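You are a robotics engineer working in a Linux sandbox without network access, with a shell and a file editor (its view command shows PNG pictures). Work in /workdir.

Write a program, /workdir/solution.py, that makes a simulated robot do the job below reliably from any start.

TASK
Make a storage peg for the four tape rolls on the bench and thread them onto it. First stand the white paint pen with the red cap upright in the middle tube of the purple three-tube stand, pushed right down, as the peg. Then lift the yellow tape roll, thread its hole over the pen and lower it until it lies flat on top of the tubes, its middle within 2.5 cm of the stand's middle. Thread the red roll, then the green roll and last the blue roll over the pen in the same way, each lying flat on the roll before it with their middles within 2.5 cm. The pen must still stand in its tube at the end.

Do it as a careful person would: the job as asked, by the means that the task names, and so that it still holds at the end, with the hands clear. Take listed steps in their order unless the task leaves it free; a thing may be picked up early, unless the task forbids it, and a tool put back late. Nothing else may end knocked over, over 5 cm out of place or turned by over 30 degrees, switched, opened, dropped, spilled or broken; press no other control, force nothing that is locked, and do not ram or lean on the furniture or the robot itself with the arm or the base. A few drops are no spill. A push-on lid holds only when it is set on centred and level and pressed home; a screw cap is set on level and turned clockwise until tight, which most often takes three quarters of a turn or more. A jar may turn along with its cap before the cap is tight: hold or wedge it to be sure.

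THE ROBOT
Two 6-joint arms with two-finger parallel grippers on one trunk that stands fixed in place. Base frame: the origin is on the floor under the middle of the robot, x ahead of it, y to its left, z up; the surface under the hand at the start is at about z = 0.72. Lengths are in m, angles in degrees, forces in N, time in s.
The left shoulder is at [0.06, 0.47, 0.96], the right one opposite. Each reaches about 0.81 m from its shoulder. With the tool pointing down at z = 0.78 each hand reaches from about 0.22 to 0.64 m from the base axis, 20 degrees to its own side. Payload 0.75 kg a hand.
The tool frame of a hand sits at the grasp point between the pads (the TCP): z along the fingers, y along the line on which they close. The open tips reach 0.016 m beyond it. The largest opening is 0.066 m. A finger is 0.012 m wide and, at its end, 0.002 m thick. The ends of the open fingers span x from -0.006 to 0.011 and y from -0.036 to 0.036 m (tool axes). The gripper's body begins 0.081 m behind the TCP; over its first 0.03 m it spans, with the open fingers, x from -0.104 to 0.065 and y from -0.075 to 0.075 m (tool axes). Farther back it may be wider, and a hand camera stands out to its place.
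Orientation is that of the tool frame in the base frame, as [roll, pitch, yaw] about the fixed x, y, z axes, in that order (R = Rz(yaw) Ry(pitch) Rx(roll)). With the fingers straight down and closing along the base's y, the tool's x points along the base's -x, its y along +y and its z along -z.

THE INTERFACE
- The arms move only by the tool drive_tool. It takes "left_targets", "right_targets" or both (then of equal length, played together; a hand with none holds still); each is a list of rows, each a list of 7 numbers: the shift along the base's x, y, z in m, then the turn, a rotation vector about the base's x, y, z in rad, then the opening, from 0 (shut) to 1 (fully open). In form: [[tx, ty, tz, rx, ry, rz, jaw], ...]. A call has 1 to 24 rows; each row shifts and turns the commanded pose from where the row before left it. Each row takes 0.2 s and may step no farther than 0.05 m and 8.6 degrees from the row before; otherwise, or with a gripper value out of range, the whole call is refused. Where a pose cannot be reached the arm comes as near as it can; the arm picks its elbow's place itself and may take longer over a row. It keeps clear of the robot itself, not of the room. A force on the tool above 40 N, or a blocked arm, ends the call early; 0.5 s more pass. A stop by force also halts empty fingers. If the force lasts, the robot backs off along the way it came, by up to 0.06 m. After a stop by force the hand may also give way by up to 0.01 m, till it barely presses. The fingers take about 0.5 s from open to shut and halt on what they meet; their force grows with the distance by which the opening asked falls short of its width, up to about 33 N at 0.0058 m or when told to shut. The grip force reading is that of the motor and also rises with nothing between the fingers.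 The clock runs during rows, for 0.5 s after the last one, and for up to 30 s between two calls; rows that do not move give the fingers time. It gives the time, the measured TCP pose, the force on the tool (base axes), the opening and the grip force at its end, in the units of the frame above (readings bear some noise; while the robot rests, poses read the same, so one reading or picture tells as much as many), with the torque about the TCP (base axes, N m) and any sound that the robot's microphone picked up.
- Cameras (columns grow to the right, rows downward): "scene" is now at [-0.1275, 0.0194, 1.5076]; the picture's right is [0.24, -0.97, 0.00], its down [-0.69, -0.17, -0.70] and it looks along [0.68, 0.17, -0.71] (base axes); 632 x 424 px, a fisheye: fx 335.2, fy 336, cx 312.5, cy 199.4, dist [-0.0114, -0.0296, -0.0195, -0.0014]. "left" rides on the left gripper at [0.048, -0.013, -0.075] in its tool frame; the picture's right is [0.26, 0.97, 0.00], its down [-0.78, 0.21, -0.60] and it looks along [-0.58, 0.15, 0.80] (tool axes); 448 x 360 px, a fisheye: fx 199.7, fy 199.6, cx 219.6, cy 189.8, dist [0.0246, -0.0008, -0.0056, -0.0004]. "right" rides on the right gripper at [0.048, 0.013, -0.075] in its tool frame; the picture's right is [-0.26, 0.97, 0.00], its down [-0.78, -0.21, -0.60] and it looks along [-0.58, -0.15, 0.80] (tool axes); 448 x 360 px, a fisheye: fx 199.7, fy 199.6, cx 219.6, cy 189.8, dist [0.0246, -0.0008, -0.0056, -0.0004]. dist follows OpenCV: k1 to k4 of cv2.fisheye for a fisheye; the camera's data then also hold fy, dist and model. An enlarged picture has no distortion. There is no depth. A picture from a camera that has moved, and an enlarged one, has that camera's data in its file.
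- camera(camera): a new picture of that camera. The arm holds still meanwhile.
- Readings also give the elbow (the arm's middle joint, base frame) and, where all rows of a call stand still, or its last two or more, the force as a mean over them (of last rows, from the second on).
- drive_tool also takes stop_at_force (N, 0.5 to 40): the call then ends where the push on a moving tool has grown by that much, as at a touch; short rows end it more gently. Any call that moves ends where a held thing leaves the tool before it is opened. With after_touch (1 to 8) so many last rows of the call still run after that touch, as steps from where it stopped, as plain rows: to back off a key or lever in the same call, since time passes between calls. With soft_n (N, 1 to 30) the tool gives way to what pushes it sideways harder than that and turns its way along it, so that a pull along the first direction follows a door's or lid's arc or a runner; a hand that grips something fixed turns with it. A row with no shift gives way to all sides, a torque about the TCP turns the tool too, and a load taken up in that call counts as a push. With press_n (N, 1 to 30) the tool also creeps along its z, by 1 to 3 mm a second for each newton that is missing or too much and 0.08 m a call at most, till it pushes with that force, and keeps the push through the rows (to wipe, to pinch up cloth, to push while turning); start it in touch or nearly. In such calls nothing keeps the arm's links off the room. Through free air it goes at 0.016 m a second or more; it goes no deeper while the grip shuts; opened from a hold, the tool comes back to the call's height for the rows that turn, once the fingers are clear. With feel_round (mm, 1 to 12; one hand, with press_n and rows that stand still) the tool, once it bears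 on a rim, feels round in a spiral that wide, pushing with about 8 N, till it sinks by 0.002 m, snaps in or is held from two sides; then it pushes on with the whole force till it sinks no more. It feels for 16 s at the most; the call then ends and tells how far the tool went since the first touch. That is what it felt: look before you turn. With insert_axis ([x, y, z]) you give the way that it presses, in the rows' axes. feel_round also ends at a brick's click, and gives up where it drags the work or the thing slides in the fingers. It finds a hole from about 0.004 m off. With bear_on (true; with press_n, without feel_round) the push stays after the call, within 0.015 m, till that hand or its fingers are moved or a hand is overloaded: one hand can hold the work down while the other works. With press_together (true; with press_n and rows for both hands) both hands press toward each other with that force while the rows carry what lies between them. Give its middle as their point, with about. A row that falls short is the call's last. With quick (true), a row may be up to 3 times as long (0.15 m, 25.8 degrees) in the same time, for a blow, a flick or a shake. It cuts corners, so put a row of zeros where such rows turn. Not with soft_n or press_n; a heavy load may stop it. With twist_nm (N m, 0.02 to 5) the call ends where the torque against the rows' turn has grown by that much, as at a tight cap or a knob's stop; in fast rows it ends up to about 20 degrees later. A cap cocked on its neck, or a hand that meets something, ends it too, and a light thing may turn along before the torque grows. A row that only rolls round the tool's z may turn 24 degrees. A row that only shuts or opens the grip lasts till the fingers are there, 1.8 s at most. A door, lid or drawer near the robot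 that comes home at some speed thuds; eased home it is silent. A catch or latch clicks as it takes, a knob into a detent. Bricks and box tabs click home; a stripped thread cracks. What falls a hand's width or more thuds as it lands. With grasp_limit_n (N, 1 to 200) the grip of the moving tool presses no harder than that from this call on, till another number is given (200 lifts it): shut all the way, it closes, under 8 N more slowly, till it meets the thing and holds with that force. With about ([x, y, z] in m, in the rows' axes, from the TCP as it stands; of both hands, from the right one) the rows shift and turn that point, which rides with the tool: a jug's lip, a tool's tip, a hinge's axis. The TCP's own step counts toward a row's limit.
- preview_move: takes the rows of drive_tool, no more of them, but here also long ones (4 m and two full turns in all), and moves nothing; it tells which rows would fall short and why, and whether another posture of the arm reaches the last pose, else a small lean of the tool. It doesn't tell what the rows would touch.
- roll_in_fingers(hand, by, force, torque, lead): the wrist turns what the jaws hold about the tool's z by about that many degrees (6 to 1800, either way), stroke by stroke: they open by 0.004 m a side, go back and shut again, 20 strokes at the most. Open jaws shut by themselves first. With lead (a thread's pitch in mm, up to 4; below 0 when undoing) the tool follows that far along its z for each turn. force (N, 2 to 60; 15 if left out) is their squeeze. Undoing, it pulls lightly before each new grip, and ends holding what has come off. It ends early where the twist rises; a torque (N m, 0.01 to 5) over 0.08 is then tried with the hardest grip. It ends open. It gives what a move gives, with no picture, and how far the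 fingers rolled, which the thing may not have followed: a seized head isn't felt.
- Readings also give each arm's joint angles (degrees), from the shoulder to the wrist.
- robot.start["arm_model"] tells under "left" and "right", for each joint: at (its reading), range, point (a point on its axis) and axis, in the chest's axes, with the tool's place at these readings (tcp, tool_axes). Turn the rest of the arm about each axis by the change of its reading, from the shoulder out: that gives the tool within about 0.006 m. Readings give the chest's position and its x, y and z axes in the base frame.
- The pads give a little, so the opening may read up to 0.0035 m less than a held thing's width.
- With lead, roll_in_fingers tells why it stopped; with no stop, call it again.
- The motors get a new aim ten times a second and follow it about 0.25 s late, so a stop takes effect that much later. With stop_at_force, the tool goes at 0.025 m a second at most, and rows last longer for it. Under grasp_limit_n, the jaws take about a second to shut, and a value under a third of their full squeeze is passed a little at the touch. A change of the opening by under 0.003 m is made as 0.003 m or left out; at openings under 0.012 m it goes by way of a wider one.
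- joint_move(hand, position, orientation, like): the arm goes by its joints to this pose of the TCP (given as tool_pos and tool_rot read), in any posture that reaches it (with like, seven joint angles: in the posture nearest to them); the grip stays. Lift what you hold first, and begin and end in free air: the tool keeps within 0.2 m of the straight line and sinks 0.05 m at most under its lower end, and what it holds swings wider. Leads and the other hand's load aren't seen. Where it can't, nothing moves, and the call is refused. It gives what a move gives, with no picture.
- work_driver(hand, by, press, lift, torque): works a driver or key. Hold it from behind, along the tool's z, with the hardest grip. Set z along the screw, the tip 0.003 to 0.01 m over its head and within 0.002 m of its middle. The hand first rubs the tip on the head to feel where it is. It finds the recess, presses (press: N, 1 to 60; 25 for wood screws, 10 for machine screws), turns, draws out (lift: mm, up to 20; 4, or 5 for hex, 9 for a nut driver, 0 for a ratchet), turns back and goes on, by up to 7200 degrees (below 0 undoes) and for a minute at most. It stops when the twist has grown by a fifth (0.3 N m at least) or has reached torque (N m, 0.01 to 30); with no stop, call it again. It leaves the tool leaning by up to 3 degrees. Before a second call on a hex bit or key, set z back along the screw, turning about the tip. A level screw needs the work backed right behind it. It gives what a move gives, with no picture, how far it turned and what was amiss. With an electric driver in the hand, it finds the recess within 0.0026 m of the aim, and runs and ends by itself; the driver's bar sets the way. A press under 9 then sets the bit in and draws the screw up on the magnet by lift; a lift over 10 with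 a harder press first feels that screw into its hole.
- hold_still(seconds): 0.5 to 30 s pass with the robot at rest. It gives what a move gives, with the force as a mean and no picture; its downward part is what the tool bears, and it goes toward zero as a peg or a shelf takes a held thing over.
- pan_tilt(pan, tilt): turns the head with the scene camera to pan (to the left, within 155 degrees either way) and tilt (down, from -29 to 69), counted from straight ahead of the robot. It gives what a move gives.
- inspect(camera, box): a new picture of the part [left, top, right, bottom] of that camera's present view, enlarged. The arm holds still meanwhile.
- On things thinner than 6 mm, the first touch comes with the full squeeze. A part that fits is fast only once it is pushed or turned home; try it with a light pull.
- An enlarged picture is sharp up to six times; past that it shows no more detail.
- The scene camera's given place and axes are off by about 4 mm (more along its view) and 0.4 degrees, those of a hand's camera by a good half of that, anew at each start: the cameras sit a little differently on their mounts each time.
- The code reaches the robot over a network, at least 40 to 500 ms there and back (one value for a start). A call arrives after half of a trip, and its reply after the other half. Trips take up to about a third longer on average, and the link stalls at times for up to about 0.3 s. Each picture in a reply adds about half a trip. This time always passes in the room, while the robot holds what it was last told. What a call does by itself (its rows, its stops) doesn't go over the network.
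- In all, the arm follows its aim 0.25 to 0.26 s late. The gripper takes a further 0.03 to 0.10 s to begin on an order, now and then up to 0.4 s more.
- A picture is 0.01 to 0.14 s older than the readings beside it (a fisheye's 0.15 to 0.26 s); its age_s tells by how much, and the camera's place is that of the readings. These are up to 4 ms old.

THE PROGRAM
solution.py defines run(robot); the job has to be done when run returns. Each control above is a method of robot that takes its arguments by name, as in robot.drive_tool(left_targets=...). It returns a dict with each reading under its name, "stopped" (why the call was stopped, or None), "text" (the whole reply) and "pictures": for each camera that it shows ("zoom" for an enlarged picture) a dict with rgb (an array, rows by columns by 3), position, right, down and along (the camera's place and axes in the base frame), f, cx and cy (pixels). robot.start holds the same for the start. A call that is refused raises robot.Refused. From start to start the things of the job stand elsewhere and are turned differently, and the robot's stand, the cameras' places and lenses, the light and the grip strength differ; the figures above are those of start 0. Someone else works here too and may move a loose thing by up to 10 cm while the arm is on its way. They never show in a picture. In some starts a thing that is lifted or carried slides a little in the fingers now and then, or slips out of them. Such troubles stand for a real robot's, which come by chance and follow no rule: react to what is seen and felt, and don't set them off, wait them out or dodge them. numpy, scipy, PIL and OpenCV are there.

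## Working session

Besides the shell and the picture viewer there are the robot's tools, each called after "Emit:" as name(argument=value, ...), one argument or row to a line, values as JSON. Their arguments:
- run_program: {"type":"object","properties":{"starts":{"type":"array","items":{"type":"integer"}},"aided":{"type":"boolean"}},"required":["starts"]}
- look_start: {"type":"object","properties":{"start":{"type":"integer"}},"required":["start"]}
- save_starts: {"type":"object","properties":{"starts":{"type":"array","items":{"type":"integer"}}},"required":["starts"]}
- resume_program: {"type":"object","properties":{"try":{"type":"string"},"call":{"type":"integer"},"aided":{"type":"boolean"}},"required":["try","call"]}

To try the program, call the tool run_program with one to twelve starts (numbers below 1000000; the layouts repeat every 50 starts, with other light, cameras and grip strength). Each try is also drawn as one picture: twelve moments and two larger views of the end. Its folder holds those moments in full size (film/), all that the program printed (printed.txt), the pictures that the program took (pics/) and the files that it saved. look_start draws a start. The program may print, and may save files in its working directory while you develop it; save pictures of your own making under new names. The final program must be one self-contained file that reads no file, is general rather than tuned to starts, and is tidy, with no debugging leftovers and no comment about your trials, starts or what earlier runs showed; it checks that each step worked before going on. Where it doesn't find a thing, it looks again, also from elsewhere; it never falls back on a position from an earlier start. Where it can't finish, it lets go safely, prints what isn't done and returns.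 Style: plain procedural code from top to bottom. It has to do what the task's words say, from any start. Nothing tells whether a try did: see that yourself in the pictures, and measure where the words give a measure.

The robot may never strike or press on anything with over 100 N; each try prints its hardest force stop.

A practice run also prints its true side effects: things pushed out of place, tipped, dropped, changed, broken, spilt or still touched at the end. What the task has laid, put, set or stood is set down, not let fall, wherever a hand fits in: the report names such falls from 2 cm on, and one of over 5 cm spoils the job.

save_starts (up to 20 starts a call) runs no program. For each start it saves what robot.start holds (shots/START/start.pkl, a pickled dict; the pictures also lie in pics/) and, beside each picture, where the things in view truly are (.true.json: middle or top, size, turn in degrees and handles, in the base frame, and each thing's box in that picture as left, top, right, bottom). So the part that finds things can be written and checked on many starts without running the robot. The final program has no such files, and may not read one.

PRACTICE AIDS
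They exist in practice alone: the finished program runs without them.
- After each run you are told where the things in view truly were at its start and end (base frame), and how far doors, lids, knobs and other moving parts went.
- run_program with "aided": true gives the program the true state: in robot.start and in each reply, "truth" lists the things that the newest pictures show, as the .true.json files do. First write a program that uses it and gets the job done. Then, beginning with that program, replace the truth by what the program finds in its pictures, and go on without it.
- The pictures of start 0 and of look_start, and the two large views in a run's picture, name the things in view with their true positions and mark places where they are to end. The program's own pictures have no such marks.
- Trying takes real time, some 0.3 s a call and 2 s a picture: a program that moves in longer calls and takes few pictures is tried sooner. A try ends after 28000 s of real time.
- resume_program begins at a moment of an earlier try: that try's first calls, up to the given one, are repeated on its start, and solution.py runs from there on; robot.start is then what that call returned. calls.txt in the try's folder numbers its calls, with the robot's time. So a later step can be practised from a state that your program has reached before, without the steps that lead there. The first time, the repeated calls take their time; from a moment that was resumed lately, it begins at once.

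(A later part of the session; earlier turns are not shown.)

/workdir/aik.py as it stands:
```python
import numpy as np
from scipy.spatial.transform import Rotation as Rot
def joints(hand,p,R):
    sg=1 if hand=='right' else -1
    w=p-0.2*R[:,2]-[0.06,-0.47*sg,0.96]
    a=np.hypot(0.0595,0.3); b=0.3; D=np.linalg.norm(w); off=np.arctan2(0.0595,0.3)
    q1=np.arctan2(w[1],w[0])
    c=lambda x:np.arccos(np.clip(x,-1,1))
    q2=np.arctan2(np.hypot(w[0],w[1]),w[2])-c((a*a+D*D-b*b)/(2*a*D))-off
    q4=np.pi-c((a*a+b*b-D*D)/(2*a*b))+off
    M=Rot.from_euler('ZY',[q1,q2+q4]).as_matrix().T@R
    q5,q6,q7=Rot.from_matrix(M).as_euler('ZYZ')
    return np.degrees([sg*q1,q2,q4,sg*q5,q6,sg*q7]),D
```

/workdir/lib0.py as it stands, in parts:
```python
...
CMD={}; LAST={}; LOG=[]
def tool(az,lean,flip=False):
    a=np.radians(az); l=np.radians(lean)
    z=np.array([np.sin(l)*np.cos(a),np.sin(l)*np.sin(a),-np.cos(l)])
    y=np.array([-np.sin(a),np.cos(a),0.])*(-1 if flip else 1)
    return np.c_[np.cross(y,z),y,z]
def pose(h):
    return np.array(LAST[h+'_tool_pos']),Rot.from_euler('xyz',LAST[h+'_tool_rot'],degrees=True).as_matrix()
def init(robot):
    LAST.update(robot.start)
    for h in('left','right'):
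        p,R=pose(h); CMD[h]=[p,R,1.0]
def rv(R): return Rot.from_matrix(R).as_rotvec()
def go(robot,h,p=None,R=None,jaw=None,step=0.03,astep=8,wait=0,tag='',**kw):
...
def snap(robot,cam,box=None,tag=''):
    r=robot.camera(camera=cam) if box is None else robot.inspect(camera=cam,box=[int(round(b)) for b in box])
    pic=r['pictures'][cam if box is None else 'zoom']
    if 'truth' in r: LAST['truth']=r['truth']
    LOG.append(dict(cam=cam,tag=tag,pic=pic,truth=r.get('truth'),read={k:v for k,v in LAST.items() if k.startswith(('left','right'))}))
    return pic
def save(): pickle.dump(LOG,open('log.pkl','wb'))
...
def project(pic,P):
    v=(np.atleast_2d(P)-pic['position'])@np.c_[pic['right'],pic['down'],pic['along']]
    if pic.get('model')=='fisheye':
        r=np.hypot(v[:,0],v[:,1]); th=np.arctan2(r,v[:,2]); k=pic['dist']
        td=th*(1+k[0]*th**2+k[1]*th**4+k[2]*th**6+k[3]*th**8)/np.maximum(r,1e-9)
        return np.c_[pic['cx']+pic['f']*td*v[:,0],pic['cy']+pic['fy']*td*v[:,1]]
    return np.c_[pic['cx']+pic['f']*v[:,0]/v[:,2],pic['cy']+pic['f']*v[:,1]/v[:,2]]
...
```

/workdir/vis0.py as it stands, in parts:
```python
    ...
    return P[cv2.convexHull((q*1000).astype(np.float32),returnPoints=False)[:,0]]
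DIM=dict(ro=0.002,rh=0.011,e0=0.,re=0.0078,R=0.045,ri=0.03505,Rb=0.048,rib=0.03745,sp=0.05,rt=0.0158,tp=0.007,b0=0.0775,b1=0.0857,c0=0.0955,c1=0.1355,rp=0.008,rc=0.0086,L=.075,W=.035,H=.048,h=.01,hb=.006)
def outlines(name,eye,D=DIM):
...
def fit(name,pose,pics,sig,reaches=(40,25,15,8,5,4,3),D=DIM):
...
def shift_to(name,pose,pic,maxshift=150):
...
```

View /workdir/m.png

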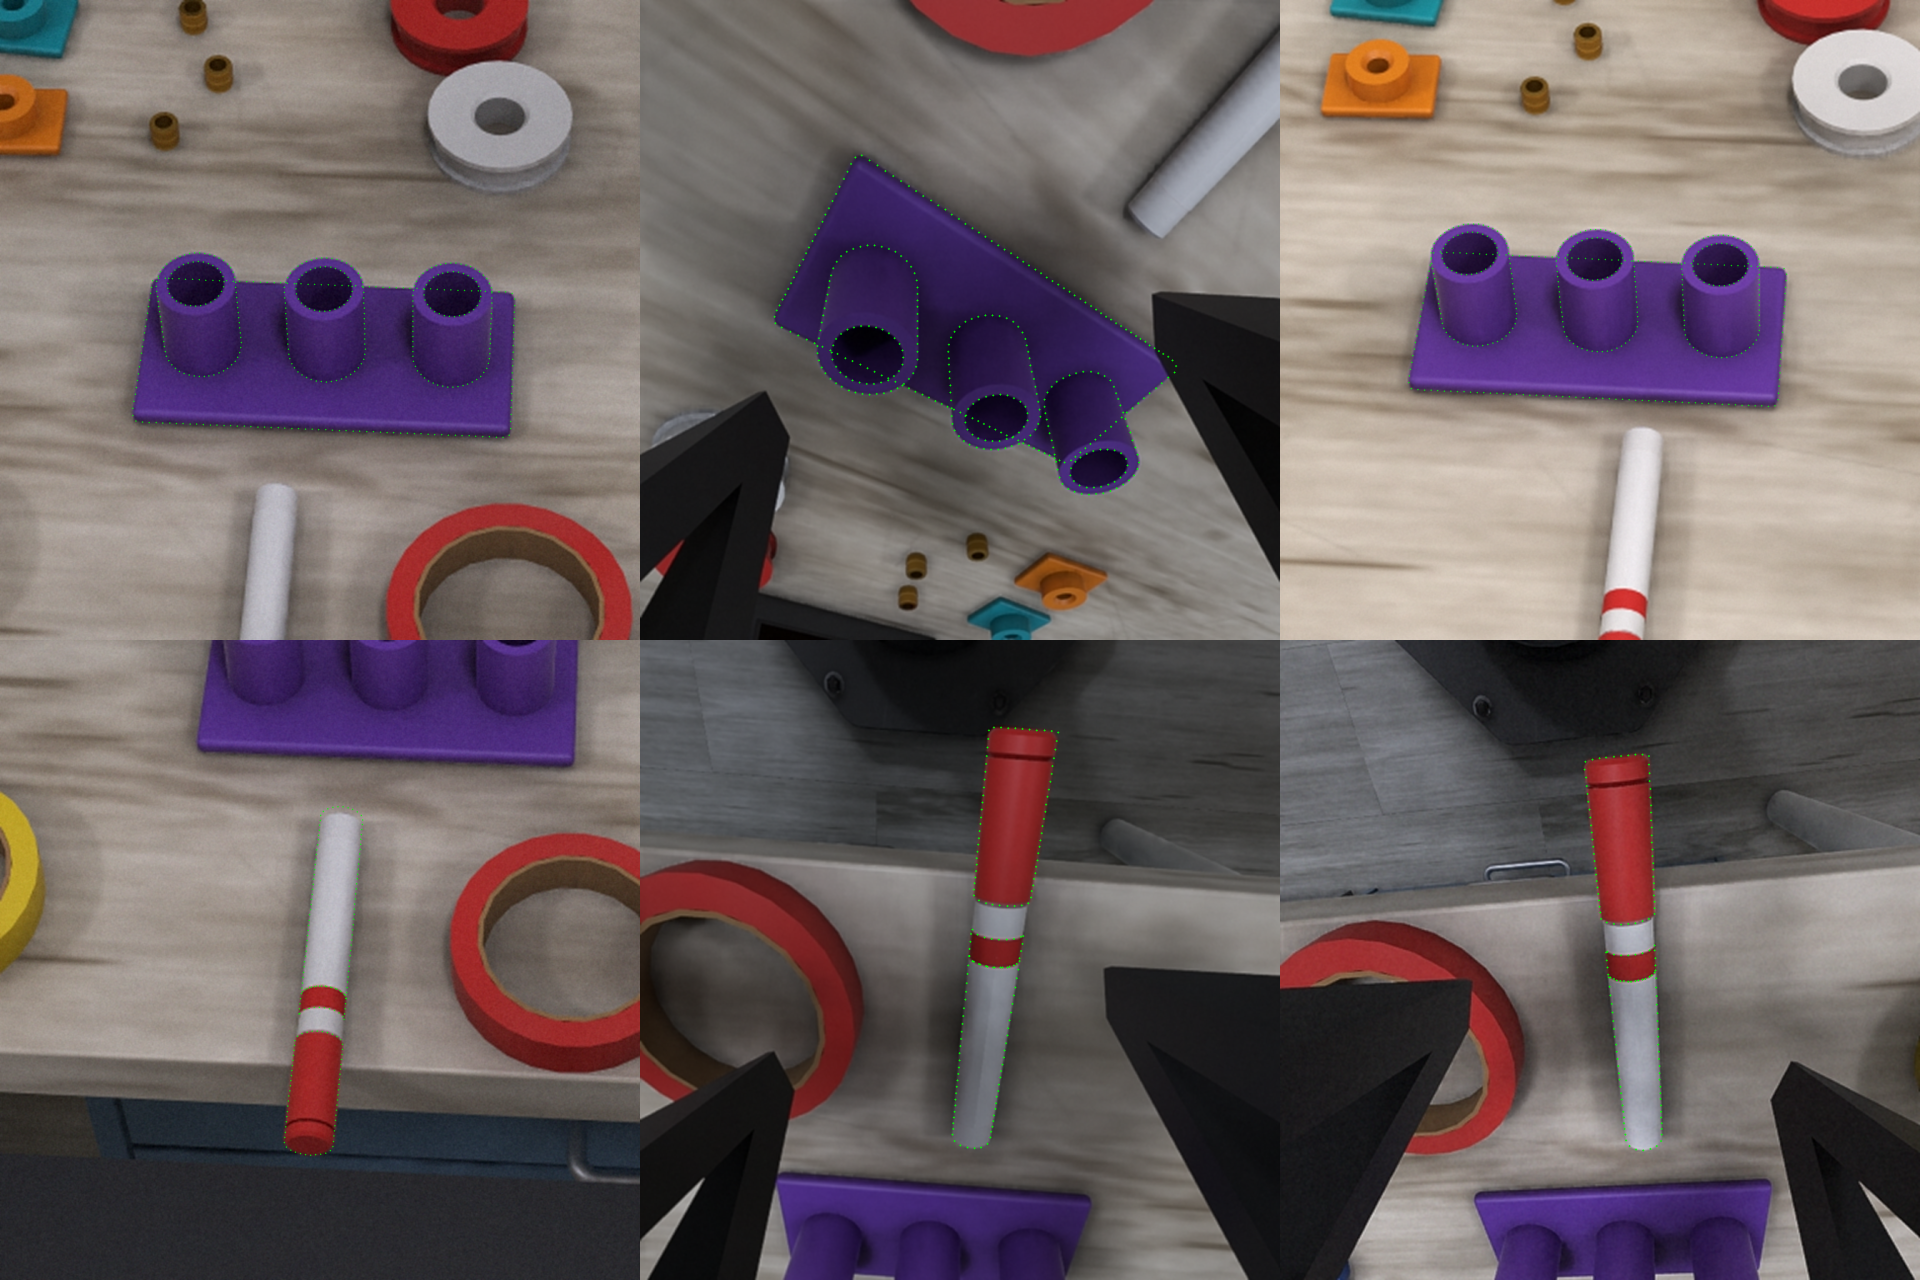

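```bash
cd /workdir; sed -i 's/DIM=dict(ro=0.002,rh=0.011,e0=0.,re=0.0078,R=0.045,ri=0.03505,Rb=0.048,rib=0.03745,sp=0.05,rt=0.0158,tp=0.007,b0=0.0775,b1=0.0857,c0=0.0955,c1=0.1355,rp=0.008,rc=0.0086,L=.075,W=.035/DIM=dict(ro=0.0023,rh=0.011,e0=0.,re=0.008,R=0.045,ri=0.03505,Rb=0.048,rib=0.03745,sp=0.05,rt=0.0154,tp=0.0076,b0=0.0775,b1=0.086,c0=0.096,c1=0.1355,rp=0.0081,rc=0.0086,L=.0747,W=.0347/' vis0.py
cat >> aik.py <<'E'
def tool_pose(hand,q):
    sg=1 if hand=='right' else -1
    q1,q2,q4,q5,q6,q7=np.radians(q)
    A=Rot.from_euler('ZY',[sg*q1,q2]).as_matrix(); B=Rot.from_euler('ZY',[sg*q1,q2+q4]).as_matrix()
    R=B@Rot.from_euler('ZYZ',[sg*q5,q6,sg*q7]).as_matrix()
    return np.array([0.06,-0.47*sg,0.96])+A@[0.0595,0,0.3]+0.3*B[:,2]+0.2*R[:,2],R
E
cat > exp3.py <<'E'
import time
def run(robot):
    init(robot); h='right'; t0=time.time()
    np.set_printoptions(precision=2)
    go(robot,'left',[0.3,0.5,1.0],tool(0,0),wait=2)
    R=tool(50,45)
    def show(tag):
        p,Rr=pose(h); qc,_=joints(h,CMD[h][0],CMD[h][1]); qm,_=joints(h,p,Rr)
        print(tag,LAST['time_s'],'qm',qm,'qm-qc',qm-qc,'F',LAST[h+'_contact_force'])
    go(robot,h,[0.5,0.06,0.95],R); 
    go(robot,h,[0.5,0.06,0.83],R); show('down')
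    for t in (.5,.5,1,1,2,4,8):
        LAST.update(robot.hold_still(seconds=t)); show('hold')
    go(robot,h,[0.5,0.06,0.90],R); show('up')
    for t in (.5,.5,1,1,2,4,8):
        LAST.update(robot.hold_still(seconds=t)); show('hold')
    import io,contextlib
    q0,_=joints(h,CMD[h][0],CMD[h][1])
    for k in list(range(1,7))+list(range(5,-7,-1))+list(range(-5,1)):
        with contextlib.redirect_stdout(io.StringIO()):
            go(robot,h,*tool_pose(h,q0+k*np.array([.25,.5,-.5,.5,.5,-.5])))
        show('ramp %d'%k)
    print('real',time.time()-t0)
E
cat lib0.py aik.py exp3.py > solution.py
```

```text
(no output)
```

Emit:
run_program(
  starts=[1],
  aided=true,
)

```text
start 1: the program ran to its end; ended at 77 s after 42 calls; force stops 0; side effects: none; picture: runs/007_start1/film.png
truly, at the start (base frame, m): paint pen middle [0.309, 0.08, 0.728], turned -90.0 degrees; paint pen stand middle well top [0.439, 0.066, 0.728], turned 90.0 degrees; tape roll middle [0.332, 0.235, 0.73], turned 163.0 degrees; assembly bench top [0.66, 0.05, 0.72], turned 0.0 degrees; tape roll middle [0.317, -0.01, 0.73], turned -81.0 degrees; tape roll middle [0.427, 0.459, 0.73], turned -174.0 degrees; masking tape middle [0.45, -0.15, 0.726], turned 0.0 degrees; paint pot cap middle [0.625, 0.325, 0.772], turned -92.0 degrees; printed vase middle [0.601, 0.471, 0.765], turned 20.0 degrees; paint pen cap middle [0.255, 0.08, 0.728], turned -90.0 degrees; paint pot middle [0.625, 0.325, 0.747], turned -92.0 degrees; paint pot cap middle [0.68, 0.35, 0.772], turned -95.0 degrees; paint pen stand middle [0.439, 0.066, 0.744], turned 90.0 degrees; paint pot cap middle [0.675, 0.295, 0.772], turned -88.0 degrees; printed vase middle [0.602, 0.58, 0.765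], turned 0.0 degrees; printed mount middle [0.56, 0.215, 0.729], turned -88.0 degrees
truly, at the end (base frame, m): paint pen middle [0.309, 0.08, 0.728], turned -90.0 degrees; paint pen stand middle well top [0.439, 0.066, 0.728], turned 90.0 degrees; tape roll middle [0.332, 0.235, 0.73], turned 163.0 degrees; assembly bench top [0.66, 0.05, 0.72], turned 0.0 degrees; tape roll middle [0.317, -0.01, 0.73], turned -81.0 degrees; tape roll middle [0.427, 0.459, 0.73], turned -174.0 degrees; masking tape middle [0.45, -0.15, 0.726], turned 0.0 degrees; paint pen stand middle [0.439, 0.066, 0.744], turned 90.0 degrees; idler wheel middle [0.562, 0.0, 0.729], turned -88.0 degrees; brass insert middle [0.555, 0.145, 0.726], turned -92.0 degrees; brass insert middle [0.59, 0.125, 0.726], turned -88.0 degrees; idler wheel middle [0.63, 0.02, 0.729], turned -95.0 degrees; ball bearing middle [0.555, -0.085, 0.723], turned -92.0 degrees; brass insert middle [0.625, 0.14, 0.726], turned -95.0 degrees; printed mount middle [0.56, 0.215, 0.729], turned -88.0 degrees; ball bearing middle [0.595, -0.1, 0.723], turned -88.0 degrees
4 47.51 58.97  4.69 31.01 -4.36] qm-qc [-0.74 -1.05  1.74  3.24 -0.2  -3.11] F [-16.9, -21.4, 0.1]
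ramp 5 57.6 qm [51.02 48.1  58.24  4.53 31.86 -4.28] qm-qc [-0.61 -0.96  1.51  2.58  0.15 -2.53] F [-17.2, -21.5, 0.6]
ramp 6 58.6 qm [51.23 48.57 57.89  5.11 32.06 -4.68] qm-qc [-0.65 -0.99  1.66  2.66 -0.15 -2.43] F [-12.1, -15.2, 2.4]
ramp 5 59.6 qm [51.26 48.69 57.76  5.2  32.48 -4.73] qm-qc [-0.37 -0.37  1.02  3.25  0.77 -2.97] F [-14.9, -16.8, -1.0]
ramp 4 60.5 qm [51.03 48.77 57.69  4.77 31.86 -4.62] qm-qc [-0.35  0.21  0.46  3.31  0.65 -3.37] F [9.7, 11.4, 1.0]
ramp 3 61.5 qm [50.83 48.7  58.2   4.21 31.17 -3.81] qm-qc [-0.3   0.64  0.47  3.26  0.46 -3.05] F [12.2, 15.3, 0.6]
ramp 2 62.5 qm [50.58 48.74 58.68  4.03 30.56 -3.85] qm-qc [-0.3   1.18  0.45  3.58  0.35 -3.6 ] F [14.9, 17.2, -2.5]
ramp 1 63.5 qm [50.33 48.74 59.08  3.47 30.22 -3.05] qm-qc [-0.3   1.68  0.35  3.52  0.51 -3.29] F [18.0, 21.7, -3.6]
ramp 0 64.4 qm [50.01 48.45 59.29  2.97 30.2  -2.78] qm-qc [-0.37  1.89  0.06  3.52  0.99 -3.53] F [19.0, 23.5, -4.0]
ramp -1 65.5 qm [49.69 47.79 60.2   2.55 29.24 -2.38] qm-qc [-0.44  1.73  0.46  3.6   0.53 -3.63] F [18.9, 22.1, -4.7]
ramp -2 66.5 qm [49.48 47.33 60.75  2.35 28.55 -2.29] qm-qc [-0.4   1.77  0.52  3.89  0.34 -4.04] F [17.6, 21.5, -4.3]
ramp -3 67.4 qm [49.25 46.62 61.48  1.76 28.01 -1.38] qm-qc [-0.38  1.56  0.74  3.81  0.3  -3.62] F [19.4, 22.6, -4.1]
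ramp -4 68.5 qm [49.03 46.4  61.64  1.24 27.87 -1.07] qm-qc [-0.35  1.83  0.41  3.79  0.66 -3.82] F [12.8, 15.0, -6.6]
ramp -5 69.5 qm [48.68 45.78 62.12  1.19 27.31 -1.01] qm-qc [-0.45  1.72  0.39  4.24  0.6  -4.25] F [20.0, 22.0, -3.0]
ramp -6 70.5 qm [48.43 45.27 62.73  0.68 26.6  -0.52] qm-qc [-0.45  1.71  0.5   4.23  0.39 -4.27] F [18.3, 21.7, -3.0]
ramp -5 71.5 qm [48.48 45.19 62.94  0.09 26.67 -0.02] qm-qc [-0.64  1.13  1.21  3.14 -0.04 -3.27] F [6.5, 5.8, -5.4]
ramp -4 72.5 qm [48.77 45.19 62.49  0.61 27.42 -0.42] qm-qc [-0.61  0.63  1.26  3.15  0.21 -3.16] F [-6.3, -9.8, -4.8]
ramp -3 73.5 qm [48.97 45.12 61.93  1.24 27.75 -0.97] qm-qc [-0.66  0.06  1.2   3.29  0.04 -3.22] F [-11.9, -13.9, -2.2]
ramp -2 74.5 qm [49.26 45.15 61.21  1.53 28.54 -1.38] qm-qc [-0.62 -0.41  0.98  3.08  0.33 -3.12] F [-14.5, -17.4, -0.5]
ramp -1 75.4 qm [49.49 45.31 60.81  1.78 29.   -1.42] qm-qc [-0.63 -0.76  1.08  2.83  0.29 -2.67] F [-16.5, -19.6, -0.1]
ramp 0 76.4 qm [49.65 45.69 60.51  2.73 29.43 -2.63] qm-qc [-0.73 -0.87  1.28  3.28  0.22 -3.38] F [-16.8, -19.1, -0.6]
real 83.77159333229065
```

```bash
cd /workdir; cut -c1-170 $(ls -d runs/* | tail -1)/printed.txt
```

```text
 t=2.5 left cmd [0.3 0.5 1. ] err mm [ 0.2 -0.6  2.2] deg [-0.1  0.3 -0.1] F [12.5, 0.5, 5.0] w 0.0659 gf 0.1 q [-7.1, -20.8, 0.0, 122.3, 0.1, 78.9, -7.3]
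 t=5.1 right cmd [0.5  0.06 0.95] err mm [-3.4 -4.2  1.2] deg [-0.2  1.4  0.7] F [-15.3, -18.1, -1.0] w 0.0659 gf 0.0 q [49.9, 43.0, 0.0, 55.3, 1.9, 37.8, -1.4]
 t=6.6 right cmd [0.5  0.06 0.83] err mm [-1.1 -0.9  6.3] deg [0.7 0.8 0.9] F [3.2, 5.0, 4.9] w 0.0659 gf 0.0 q [49.9, 51.6, 0.0, 62.4, 3.9, 21.1, -3.6]
down 6.6 qm [49.91 51.58 62.44  3.97 21.02 -3.63] qm-qc [-0.47 -0.92  0.53  4.73  0.43 -4.61] F [3.2, 5.0, 4.9]
hold 7.9 qm [49.89 51.57 62.61  4.03 20.87 -3.71] qm-qc [-0.49 -0.93  0.7   4.8   0.27 -4.69] F [1.9, 3.8, 4.8]
hold 9.2 qm [49.91 51.64 62.59  3.98 20.91 -3.64] qm-qc [-0.46 -0.87  0.69  4.74  0.32 -4.62] F [1.1, 2.5, 5.7]
hold 10.9 qm [49.9  51.69 62.67  4.03 20.78 -3.7 ] qm-qc [-0.48 -0.81  0.77  4.79  0.19 -4.68] F [0.1, 0.6, 3.8]
hold 12.7 qm [49.89 51.73 62.68  3.84 20.84 -3.45] qm-qc [-0.49 -0.78  0.77  4.6   0.24 -4.43] F [-0.5, 0.6, 4.7]
hold 15.5 qm [49.89 51.76 62.73  3.85 20.85 -3.46] qm-qc [-0.49 -0.75  0.83  4.61  0.26 -4.44] F [-2.1, -0.6, 3.5]
hold 20.3 qm [49.83 51.85 62.78  3.97 20.81 -3.62] qm-qc [-0.55 -0.65  0.87  4.73  0.22 -4.6 ] F [-1.8, -1.0, 3.5]
hold 29.0 qm [49.81 51.95 62.85  4.02 20.75 -3.68] qm-qc [-0.57 -0.55  0.94  4.78  0.15 -4.66] F [-5.2, -6.6, 3.5]
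 t=30.4 right cmd [0.5  0.06 0.9 ] err mm [ -3.9  -6.9 -30.6] deg [-1.6  2.6  0.7] F [-0.5, -1.8, -8.3] w 0.0659 gf 0.0 q [49.8, 48.3, 0.0, 60.7, 2.8, 29.0, -2.5]
up 30.4 qm [49.8  48.22 60.8   2.69 28.91 -2.35] qm-qc [-0.58  1.66  1.57  3.24 -0.3  -3.1 ] F [-0.5, -1.8, -8.3]
hold 31.6 qm [49.77 48.18 60.52  2.84 29.24 -2.57] qm-qc [-0.61  1.61  1.29  3.39  0.03 -3.32] F [-0.7, -1.5, -8.3]
hold 32.9 qm [49.79 48.13 60.47  2.82 29.23 -2.55] qm-qc [-0.59  1.57  1.24  3.37  0.02 -3.29] F [0.6, -0.8, -6.7]
hold 34.7 qm [49.81 48.06 60.45  2.79 29.22 -2.51] qm-qc [-0.57  1.5   1.21  3.34  0.01 -3.26] F [1.1, 1.7, -7.2]
hold 36.5 qm [49.83 48.01 60.3   2.75 29.32 -2.45] qm-qc [-0.55  1.45  1.07  3.3   0.11 -3.2 ] F [2.7, 3.2, -5.8]
hold 39.2 qm [49.81 47.92 60.35  2.8  29.17 -2.51] qm-qc [-0.57  1.36  1.11  3.35 -0.04 -3.26] F [7.8, 8.1, -5.4]
hold 44.0 qm [49.86 47.75 60.32  2.72 29.26 -2.41] qm-qc [-0.52  1.19  1.09  3.27  0.05 -3.15] F [6.4, 7.7, -4.2]
hold 52.8 qm [49.86 47.51 60.35  2.87 29.17 -2.61] qm-qc [-0.52  0.95  1.11  3.42 -0.04 -3.36] F [5.4, 6.2, -3.9]
ramp 1 53.7 qm [49.97 47.51 60.31  3.04 29.32 -2.75] qm-qc [-0.66  0.45  1.58  3.09 -0.39 -3.  ] F [-6.9, -8.5, -3.5]
ramp 2 54.7 qm [50.23 47.48 59.66  3.27 30.3  -2.87] qm-qc [-0.65 -0.08  1.43  2.81  0.09 -2.62] F [-12.1, -13.8, -2.5]
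ramp 3 55.7 qm [50.38 47.53 59.19  4.42 30.67 -4.19] qm-qc [-0.75 -0.53  1.46  3.47 -0.04 -3.43] F [-12.6, -15.3, -0.2]
ramp 4 56.6 qm [50.64 47.51 58.97  4.69 31.01 -4.36] qm-qc [-0.74 -1.05  1.74  3.24 -0.2  -3.11] F [-16.9, -21.4, 0.1]
ramp 5 57.6 qm [51.02 48.1  58.24  4.53 31.86 -4.28] qm-qc [-0.61 -0.96  1.51  2.58  0.15 -2.53] F [-17.2, -21.5, 0.6]
ramp 6 58.6 qm [51.23 48.57 57.89  5.11 32.06 -4.68] qm-qc [-0.65 -0.99  1.66  2.66 -0.15 -2.43] F [-12.1, -15.2, 2.4]
ramp 5 59.6 qm [51.26 48.69 57.76  5.2  32.48 -4.73] qm-qc [-0.37 -0.37  1.02  3.25  0.77 -2.97] F [-14.9, -16.8, -1.0]
ramp 4 60.5 qm [51.03 48.77 57.69  4.77 31.86 -4.62] qm-qc [-0.35  0.21  0.46  3.31  0.65 -3.37] F [9.7, 11.4, 1.0]
ramp 3 61.5 qm [50.83 48.7  58.2   4.21 31.17 -3.81] qm-qc [-0.3   0.64  0.47  3.26  0.46 -3.05] F [12.2, 15.3, 0.6]
ramp 2 62.5 qm [50.58 48.74 58.68  4.03 30.56 -3.85] qm-qc [-0.3   1.18  0.45  3.58  0.35 -3.6 ] F [14.9, 17.2, -2.5]
ramp 1 63.5 qm [50.33 48.74 59.08  3.47 30.22 -3.05] qm-qc [-0.3   1.68  0.35  3.52  0.51 -3.29] F [18.0, 21.7, -3.6]
ramp 0 64.4 qm [50.01 48.45 59.29  2.97 30.2  -2.78] qm-qc [-0.37  1.89  0.06  3.52  0.99 -3.53] F [19.0, 23.5, -4.0]
ramp -1 65.5 qm [49.69 47.79 60.2   2.55 29.24 -2.38] qm-qc [-0.44  1.73  0.46  3.6   0.53 -3.63] F [18.9, 22.1, -4.7]
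ramp -2 66.5 qm [49.48 47.33 60.75  2.35 28.55 -2.29] qm-qc [-0.4   1.77  0.52  3.89  0.34 -4.04] F [17.6, 21.5, -4.3]
ramp -3 67.4 qm [49.25 46.62 61.48  1.76 28.01 -1.38] qm-qc [-0.38  1.56  0.74  3.81  0.3  -3.62] F [19.4, 22.6, -4.1]
ramp -4 68.5 qm [49.03 46.4  61.64  1.24 27.87 -1.07] qm-qc [-0.35  1.83  0.41  3.79  0.66 -3.82] F [12.8, 15.0, -6.6]
ramp -5 69.5 qm [48.68 45.78 62.12  1.19 27.31 -1.01] qm-qc [-0.45  1.72  0.39  4.24  0.6  -4.25] F [20.0, 22.0, -3.0]
ramp -6 70.5 qm [48.43 45.27 62.73  0.68 26.6  -0.52] qm-qc [-0.45  1.71  0.5   4.23  0.39 -4.27] F [18.3, 21.7, -3.0]
ramp -5 71.5 qm [48.48 45.19 62.94  0.09 26.67 -0.02] qm-qc [-0.64  1.13  1.21  3.14 -0.04 -3.27] F [6.5, 5.8, -5.4]
ramp -4 72.5 qm [48.77 45.19 62.49  0.61 27.42 -0.42] qm-qc [-0.61  0.63  1.26  3.15  0.21 -3.16] F [-6.3, -9.8, -4.8]
ramp -3 73.5 qm [48.97 45.12 61.93  1.24 27.75 -0.97] qm-qc [-0.66  0.06  1.2   3.29  0.04 -3.22] F [-11.9, -13.9, -2.2]
ramp -2 74.5 qm [49.26 45.15 61.21  1.53 28.54 -1.38] qm-qc [-0.62 -0.41  0.98  3.08  0.33 -3.12] F [-14.5, -17.4, -0.5]
ramp -1 75.4 qm [49.49 45.31 60.81  1.78 29.   -1.42] qm-qc [-0.63 -0.76  1.08  2.83  0.29 -2.67] F [-16.5, -19.6, -0.1]
ramp 0 76.4 qm [49.65 45.69 60.51  2.73 29.43 -2.63] qm-qc [-0.73 -0.87  1.28  3.28  0.22 -3.38] F [-16.8, -19.1, -0.6]
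real 83.77159333229065
```

```bash
cd /workdir; cat > mov0.py <<'E'
WAY={'left':np.zeros(6),'right':np.zeros(6)}; JAW={'left':1.,'right':1.}
def aim(hand,p,R,way):
    q,D=joints(hand,p,R)
    return tool_pose(hand,q+way*[0.1,3.7*D*D,0.4,0.2,0.2,0.1])
def move(robot,hand,p=None,R=None,jaw=None,step=0.03,astep=6,**kw):
    p0,R0=pose(hand); p=p0 if p is None else np.array(p,float); R=R0 if R is None else R
    if jaw is not None: JAW[hand]=jaw
    w=rv(R@R0.T); n=int(max(1,np.ceil(np.linalg.norm(p-p0)/step),np.ceil(np.degrees(np.linalg.norm(w))/astep)))
    q0=joints(hand,p0,R0)[0]; a=aim(hand,p0,R0,WAY[hand]); rows=[]
    for t in np.arange(1,n+1)/n:
        pk,Rk=p0+t*(p-p0),Rot.from_rotvec(t*w).as_matrix()@R0
        q=joints(hand,pk,Rk)[0]
        WAY[hand]=np.where(np.abs(q-q0)>0.06,np.sign(q-q0),WAY[hand]); q0=q
        b=aim(hand,pk,Rk,WAY[hand]); d=np.r_[b[0]-a[0],rv(b[1]@a[1].T)]; a=b
        k=int(np.ceil(max(np.linalg.norm(d[:3])/0.049,np.linalg.norm(d[3:])/0.148,1e-6)))
        rows+=[[*map(float,d/k),JAW[hand]]]*k
    for i in range(0,len(rows),24):
        r=robot.drive_tool(**{hand+'_targets':rows[i:i+24]},**kw); LAST.update(r)
        if r['stopped']: print('STOP',r['stopped']); break
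    pp,RR=pose(hand)
    return (pp-p)*1000,np.degrees(rv(RR@R.T))
E
cat > exp4.py <<'E'
def run(robot):
    init(robot); h='right'
    np.set_printoptions(precision=1)
    st=np.array([t for t in robot.start['truth'] if 'well' in t['name']][0]['top'])+[0,0,0.016]
    move(robot,'left',[0.3,0.5,1.0],tool(0,0))
    R=tool(50,40); P=st+[-0.02,-0.02,0.11]
    print(*move(robot,h,P+[0,0,.1],R)); print(*move(robot,h,P,R)); print(*move(robot,h,P,R))
    pic=snap(robot,h); u=project(pic,st)[0]; box=[u[0]-110,max(0,u[1]-110),u[0]+110,u[1]+110]
    rng=np.random.default_rng(0)
    for i in range(12):
        d=rng.normal(0,0.003,3); P=P+d
        print('step',d*1000,'err',*[np.round(move(robot,h,P,R)[0],1) for k in range(3)])
        snap(robot,h,box,'stand')
    save()
E
cat lib0.py aik.py mov0.py exp4.py > solution.py
```

```text
(no output)
```

Emit:
run_program(
  starts=[2,4],
  aided=true,
)

```text
start 2: the program ran to its end; ended at 35 s after 53 calls; force stops 0; side effects: none; picture: runs/008_start2/film.png
truly, at the start (base frame, m): paint pen middle [0.359, 0.08, 0.728], turned -90.0 degrees; paint pen stand middle well top [0.477, 0.103, 0.728], turned 90.0 degrees; tape roll middle [0.365, 0.288, 0.73], turned -146.0 degrees; assembly bench top [0.71, 0.05, 0.72], turned 0.0 degrees; tape roll middle [0.4, -0.1, 0.73], turned 0.0 degrees; tape roll middle [0.513, 0.364, 0.73], turned 87.0 degrees; masking tape middle [0.5, -0.219, 0.726], turned 98.0 degrees; ball bearing middle [0.605, -0.085, 0.723], turned -92.0 degrees; paint pen cap middle [0.305, 0.08, 0.728], turned -90.0 degrees; paint pen stand middle [0.477, 0.103, 0.744], turned 90.0 degrees; badge back middle [0.612, -0.2, 0.723], turned -88.0 degrees; idler wheel middle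 [0.612, 0.0, 0.729], turned -88.0 degrees; printed mount middle [0.61, 0.215, 0.729], turned -88.0 degrees; ball bearing middle [0.645, -0.1, 0.723], turned -88.0 degrees; paint pot cap middle [0.675, 0.325, 0.772], turned -92.0 degrees; badge front middle [0.612, -0.285, 0.723], turned -88.0 degrees
truly, at the end (base frame, m): paint pen middle [0.359, 0.08, 0.728], turned -90.0 degrees; paint pen stand middle well top [0.477, 0.103, 0.728], turned 90.0 degrees; tape roll middle [0.365, 0.288, 0.73], turned -146.0 degrees; assembly bench top [0.71, 0.05, 0.72], turned 0.0 degrees; tape roll middle [0.4, -0.1, 0.73], turned 0.0 degrees; tape roll middle [0.513, 0.364, 0.73], turned 87.0 degrees; masking tape middle [0.5, -0.219, 0.726], turned 98.0 degrees; paint pen stand middle [0.477, 0.103, 0.744], turned 90.0 degrees; paint pen cap middle [0.305, 0.08, 0.728], turned -90.0 degrees; brass insert middle [0.605, 0.145, 0.726], turned -92.0 degrees; idler wheel middle [0.612, 0.0, 0.729], turned -88.0 degrees; brass insert middle [0.64, 0.125, 0.726], turned -88.0 degrees; printed mount middle [0.61, 0.215, 0.729], turned -88.0 degrees; ball bearing middle [0.605, -0.085, 0.723], turned -92.0 degrees; brass insert middle [0.675, 0.14, 0.726], turned -95.0 degrees; idler wheel middle [0.68, 0.02, 0.729], turned -95.0 degrees
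truly, parts that move: insert press power switch turns from 0 (shut) to 24 (open) degrees: -0 at the start, -0 to -0 on the way, -0 at the end
[ -0.4  -1.8 -13. ] [-0.6  1.6  0.4]
[-1.1 -1.2  2.5] [-0.  -0.2  0.4]
[-0.6 -1.  -1.8] [-0.1 -0.2 -0.2]
step [ 0.4 -0.4  1.9] err [-0.2  2.4  1.3] [-0.7  0.2 -2.9] [-0.1 -1.7 -3.4]
step [ 0.3 -1.6  1.1] err [0.5 0.8 1.1] [0.  0.9 1.6] [0.  0.6 1.4]
step [ 3.9  2.8 -2.1] err [-1.3 -0.7  1.7] [ 0.3 -1.2 -0.7] [ 1.1 -0.7 -0.4]
step [-3.8 -1.9  0.1] err [ 1.9  0.5 -2.1] [0.9 0.8 0.5] [-1.1 -0.5 -0.9]
step [-7.  -0.7 -3.7] err [ 0.7 -0.9  0.4] [-1.5  0.8  0.9] [-1.4  0.6  0.5]
step [-2.2 -1.6 -0.9] err [ 1.  -0.1 -2.1] [1.4 0.1 0.7] [ 0.3 -1.4 -0.3]
step [ 1.2  3.1 -0.4] err [-1.3 -0.2  3.7] [-1.4  0.6 -0.8] [0.7 0.8 0.2]
step [ 4.1 -2.   1.1] err [-0.5  0.3 -0.9] [ 1.  -1.9 -1.7] [ 0.4  0.5 -0.3]
step [ 2.7  0.3 -2.2] err [-1.4  0.8  3.9] [-0.3 -0.4  0. ] [ 0.5  1.1 -0.6]
step [-2.8 -1.4  0.7] err [ 1.7 -0.9 -4.9] [-0.1 -0.  -0. ] [-1.5  0.8  1.7]
step [-3.  -0.6 -0.5] err [ 0.7 -0.7 -0.5] [ 1.  -0.6  0.5] [-0.1  0.1  0.9]
step [1.6 0.6 1.1] err [-2.5  0.2  1. ] [ 0.5 -0.2  0.4] [ 0.7 -0.5 -0.1]

start 4: the program ran to its end; ended at 37 s after 53 calls; force stops 0; side effects: none; picture: runs/008_start4/film.png
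truly, at the start (base frame, m): paint pen middle [0.309, 0.03, 0.728], turned -90.0 degrees; paint pen stand middle well top [0.436, -0.009, 0.728], turned 90.0 degrees; tape roll middle [0.348, 0.226, 0.73], turned -74.0 degrees; assembly bench top [0.66, 0.0, 0.72], turned 0.0 degrees; tape roll middle [0.35, -0.15, 0.73], turned 0.0 degrees; tape roll middle [0.449, 0.387, 0.73], turned -178.0 degrees; masking tape middle [0.45, -0.2, 0.726], turned 0.0 degrees; paint pen stand middle [0.436, -0.009, 0.744], turned 90.0 degrees; paint pen cap middle [0.255, 0.03, 0.728], turned -90.0 degrees; printed mount middle [0.56, 0.165, 0.729], turned -88.0 degrees; paint pot cap middle [0.625, 0.275, 0.772], turned -92.0 degrees; idler wheel middle [0.562, -0.05, 0.729], turned -88.0 degrees; printed mount middle [0.62, 0.17, 0.729], turned -95.0 degrees; ball bearing middle [0.555, -0.135, 0.723], turned -92.0 degrees; paint pot middle [0.625, 0.275, 0.747], turned -92.0 degrees; brass insert middle [0.625, 0.09, 0.726], turned -95.0 degrees
truly, at the end (base frame, m): paint pen middle [0.309, 0.03, 0.728], turned -90.0 degrees; paint pen stand middle well top [0.436, -0.009, 0.728], turned 90.0 degrees; tape roll middle [0.348, 0.226, 0.73], turned -74.0 degrees; assembly bench top [0.66, 0.0, 0.72], turned 0.0 degrees; tape roll middle [0.35, -0.15, 0.73], turned 0.0 degrees; tape roll middle [0.449, 0.387, 0.73], turned -178.0 degrees; masking tape middle [0.45, -0.2, 0.726], turned 0.0 degrees; paint pen stand middle [0.436, -0.009, 0.744], turned 90.0 degrees; idler wheel middle [0.562, -0.05, 0.729], turned -88.0 degrees; paint pen cap middle [0.255, 0.03, 0.728], turned -90.0 degrees; ball bearing middle [0.555, -0.135, 0.723], turned -92.0 degrees; brass insert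 middle [0.555, 0.095, 0.726], turned -92.0 degrees; brass insert middle [0.59, 0.075, 0.726], turned -88.0 degrees; idler wheel middle [0.63, -0.03, 0.729], turned -95.0 degrees; ball bearing middle [0.595, -0.15, 0.723], turned -88.0 degrees; printed mount middle [0.56, 0.165, 0.729], turned -88.0 degrees
[-0.8 -1.9 -7.5] [-0.4  1.4  0.3]
[-0.8 -1.4  6.9] [ 0.2 -0.2  0.6]
[ 0.1 -0.2 -1.6] [-0.2 -0.2  0. ]
step [ 0.4 -0.4  1.9] err [ 0.6  1.9 -1.3] [-1.3 -0.8 -4.5] [ 0.  -0.3 -3. ]
step [ 0.3 -1.6  1.1] err [-1.1  0.1  0.2] [ 0.4 -0.1  1.3] [ 1.2 -0.7  1.7]
step [ 3.9  2.8 -2.1] err [-0.8 -0.   5.6] [-0.1  0.6  0.3] [0.2 0.3 0.1]
step [-3.8 -1.9  0.1] err [ 0.3 -0.8 -5.4] [-0.7 -1.  -2.7] [-0.5 -0.3 -0.8]
step [-7.  -0.7 -3.7] err [ 0.5 -0.3  0.7] [-1.5 -0.5 -0.5] [-0.4  1.3  2. ]
step [-2.2 -1.6 -0.9] err [ 0.8 -0.7 -1.4] [ 0.1  0.6 -0. ] [0.2 0.5 0.1]
step [ 1.2  3.1 -0.4] err [ 0.2 -0.9  3.7] [ 0.7 -0.2  3.7] [1.2 0.4 2.6]
step [ 4.1 -2.   1.1] err [-0.9  0.4 -1.6] [ 2.  -0.9 -0.2] [-1.1  0.8 -0.9]
step [ 2.7  0.3 -2.2] err [-0.8  0.2  0.8] [ 0.5 -1.  -0.7] [-0.5  0.4 -0.3]
step [-2.8 -1.4  0.7] err [-0.   1.2 -3.1] [-0.3 -0.3 -4.5] [ 0.4 -0.9 -0.3]
step [-3.  -0.6 -0.5] err [0.1 0.  1.1] [-1.2 -1.9 -1.2] [0.3 1.2 2.2]
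step [1.6 0.6 1.1] err [0.1 0.7 2.3] [ 1.4 -0.8  2.1] [0.3 1.5 3.4]
```

```bash
cd /workdir; cat > t6.py <<'E'
from vis0 import *; import pickle,glob,sys
np.set_printoptions(precision=1,suppress=True,linewidth=200)
for d in sorted(glob.glob('runs/*'))[-2:]:
    L=pickle.load(open(d+'/log.pkl','rb'))
    for l in L[1:]:
        st=np.array([t for t in l['truth'] if 'well' in t['name']][0]['top'])-[0,0,0.008]; p0=(st,np.eye(3)); pic=l['pic']
        p,sup,sd,rms=fit('stand',shift_to('stand',p0,pic),[pic],[.02]*3+[.1]*3)
        print(d[-6:],(p[0]+p[1][:,2]*.048-p0[0]-[0,0,.048])*1000,np.degrees(Rot.from_matrix(p[1]).as_rotvec()),round(sup,2),round(rms,2))
E
python3 t6.py
```

```text
start2 [ 3.  -5.8 -4.7] [-1.2  2.1 -1.1] 0.59 0.33
start2 [ 1.7 -4.6 -5. ] [-1.   2.4 -1. ] 0.6 0.3
start2 [ 2.5 -5.2 -4. ] [-1.1  2.1 -1.1] 0.61 0.31
start2 [ 2.4 -5.4 -5.1] [-1.1  2.  -1.1] 0.59 0.32
start2 [ 3.1 -5.9 -5.2] [-1.   2.3 -1.2] 0.58 0.35
start2 [ 3.  -6.4 -6. ] [-1.2  2.2 -1.2] 0.58 0.38
start2 [ 3.9 -6.  -4.9] [-1.3  1.9 -1.1] 0.58 0.37
start2 [ 2.7 -4.3 -4.3] [-0.9  2.3 -1.1] 0.59 0.35
start2 [ 3.2 -4.2 -4. ] [-0.8  2.2 -1.2] 0.59 0.32
start2 [ 2.7 -5.4 -5. ] [-1.   2.2 -1.1] 0.58 0.34
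start2 [ 3.3 -5.6 -5. ] [-1.1  2.1 -1.3] 0.57 0.36
start2 [ 3.1 -5.4 -5.5] [-1.2  2.2 -1.2] 0.58 0.35
start4 [ 1.1 -6.3 -1.5] [ 0.3  1.  -1.3] 0.61 0.25
start4 [ 0.4 -6.6 -1.7] [ 0.   1.  -0.9] 0.61 0.22
start4 [ 0.6 -6.5 -1.5] [ 0.1  1.  -0.9] 0.62 0.23
start4 [ 1.9 -5.4 -0.1] [ 0.2  0.6 -0.7] 0.6 0.24
start4 [ 0.9 -6.4 -1.6] [ 0.1  0.9 -0.9] 0.6 0.28
start4 [ 0.1 -6.6 -2.5] [-0.1  0.9 -0.4] 0.59 0.26
start4 [ 0.5 -6.9 -2.9] [-0.   0.8 -0.9] 0.61 0.27
start4 [-0.  -6.9 -2.4] [ 0.1  0.9 -0.9] 0.6 0.27
start4 [ 0.3 -6.1 -1.4] [ 0.2  0.9 -0.9] 0.6 0.23
start4 [ 1.3 -7.1 -1.8] [-0.   0.8 -1.1] 0.6 0.29
start4 [ 1.8 -5.5 -0.3] [ 0.2  0.9 -0.9] 0.59 0.3
start4 [ 0.5 -6.4 -2.1] [ 0.1  0.9 -0.9] 0.6 0.24
```

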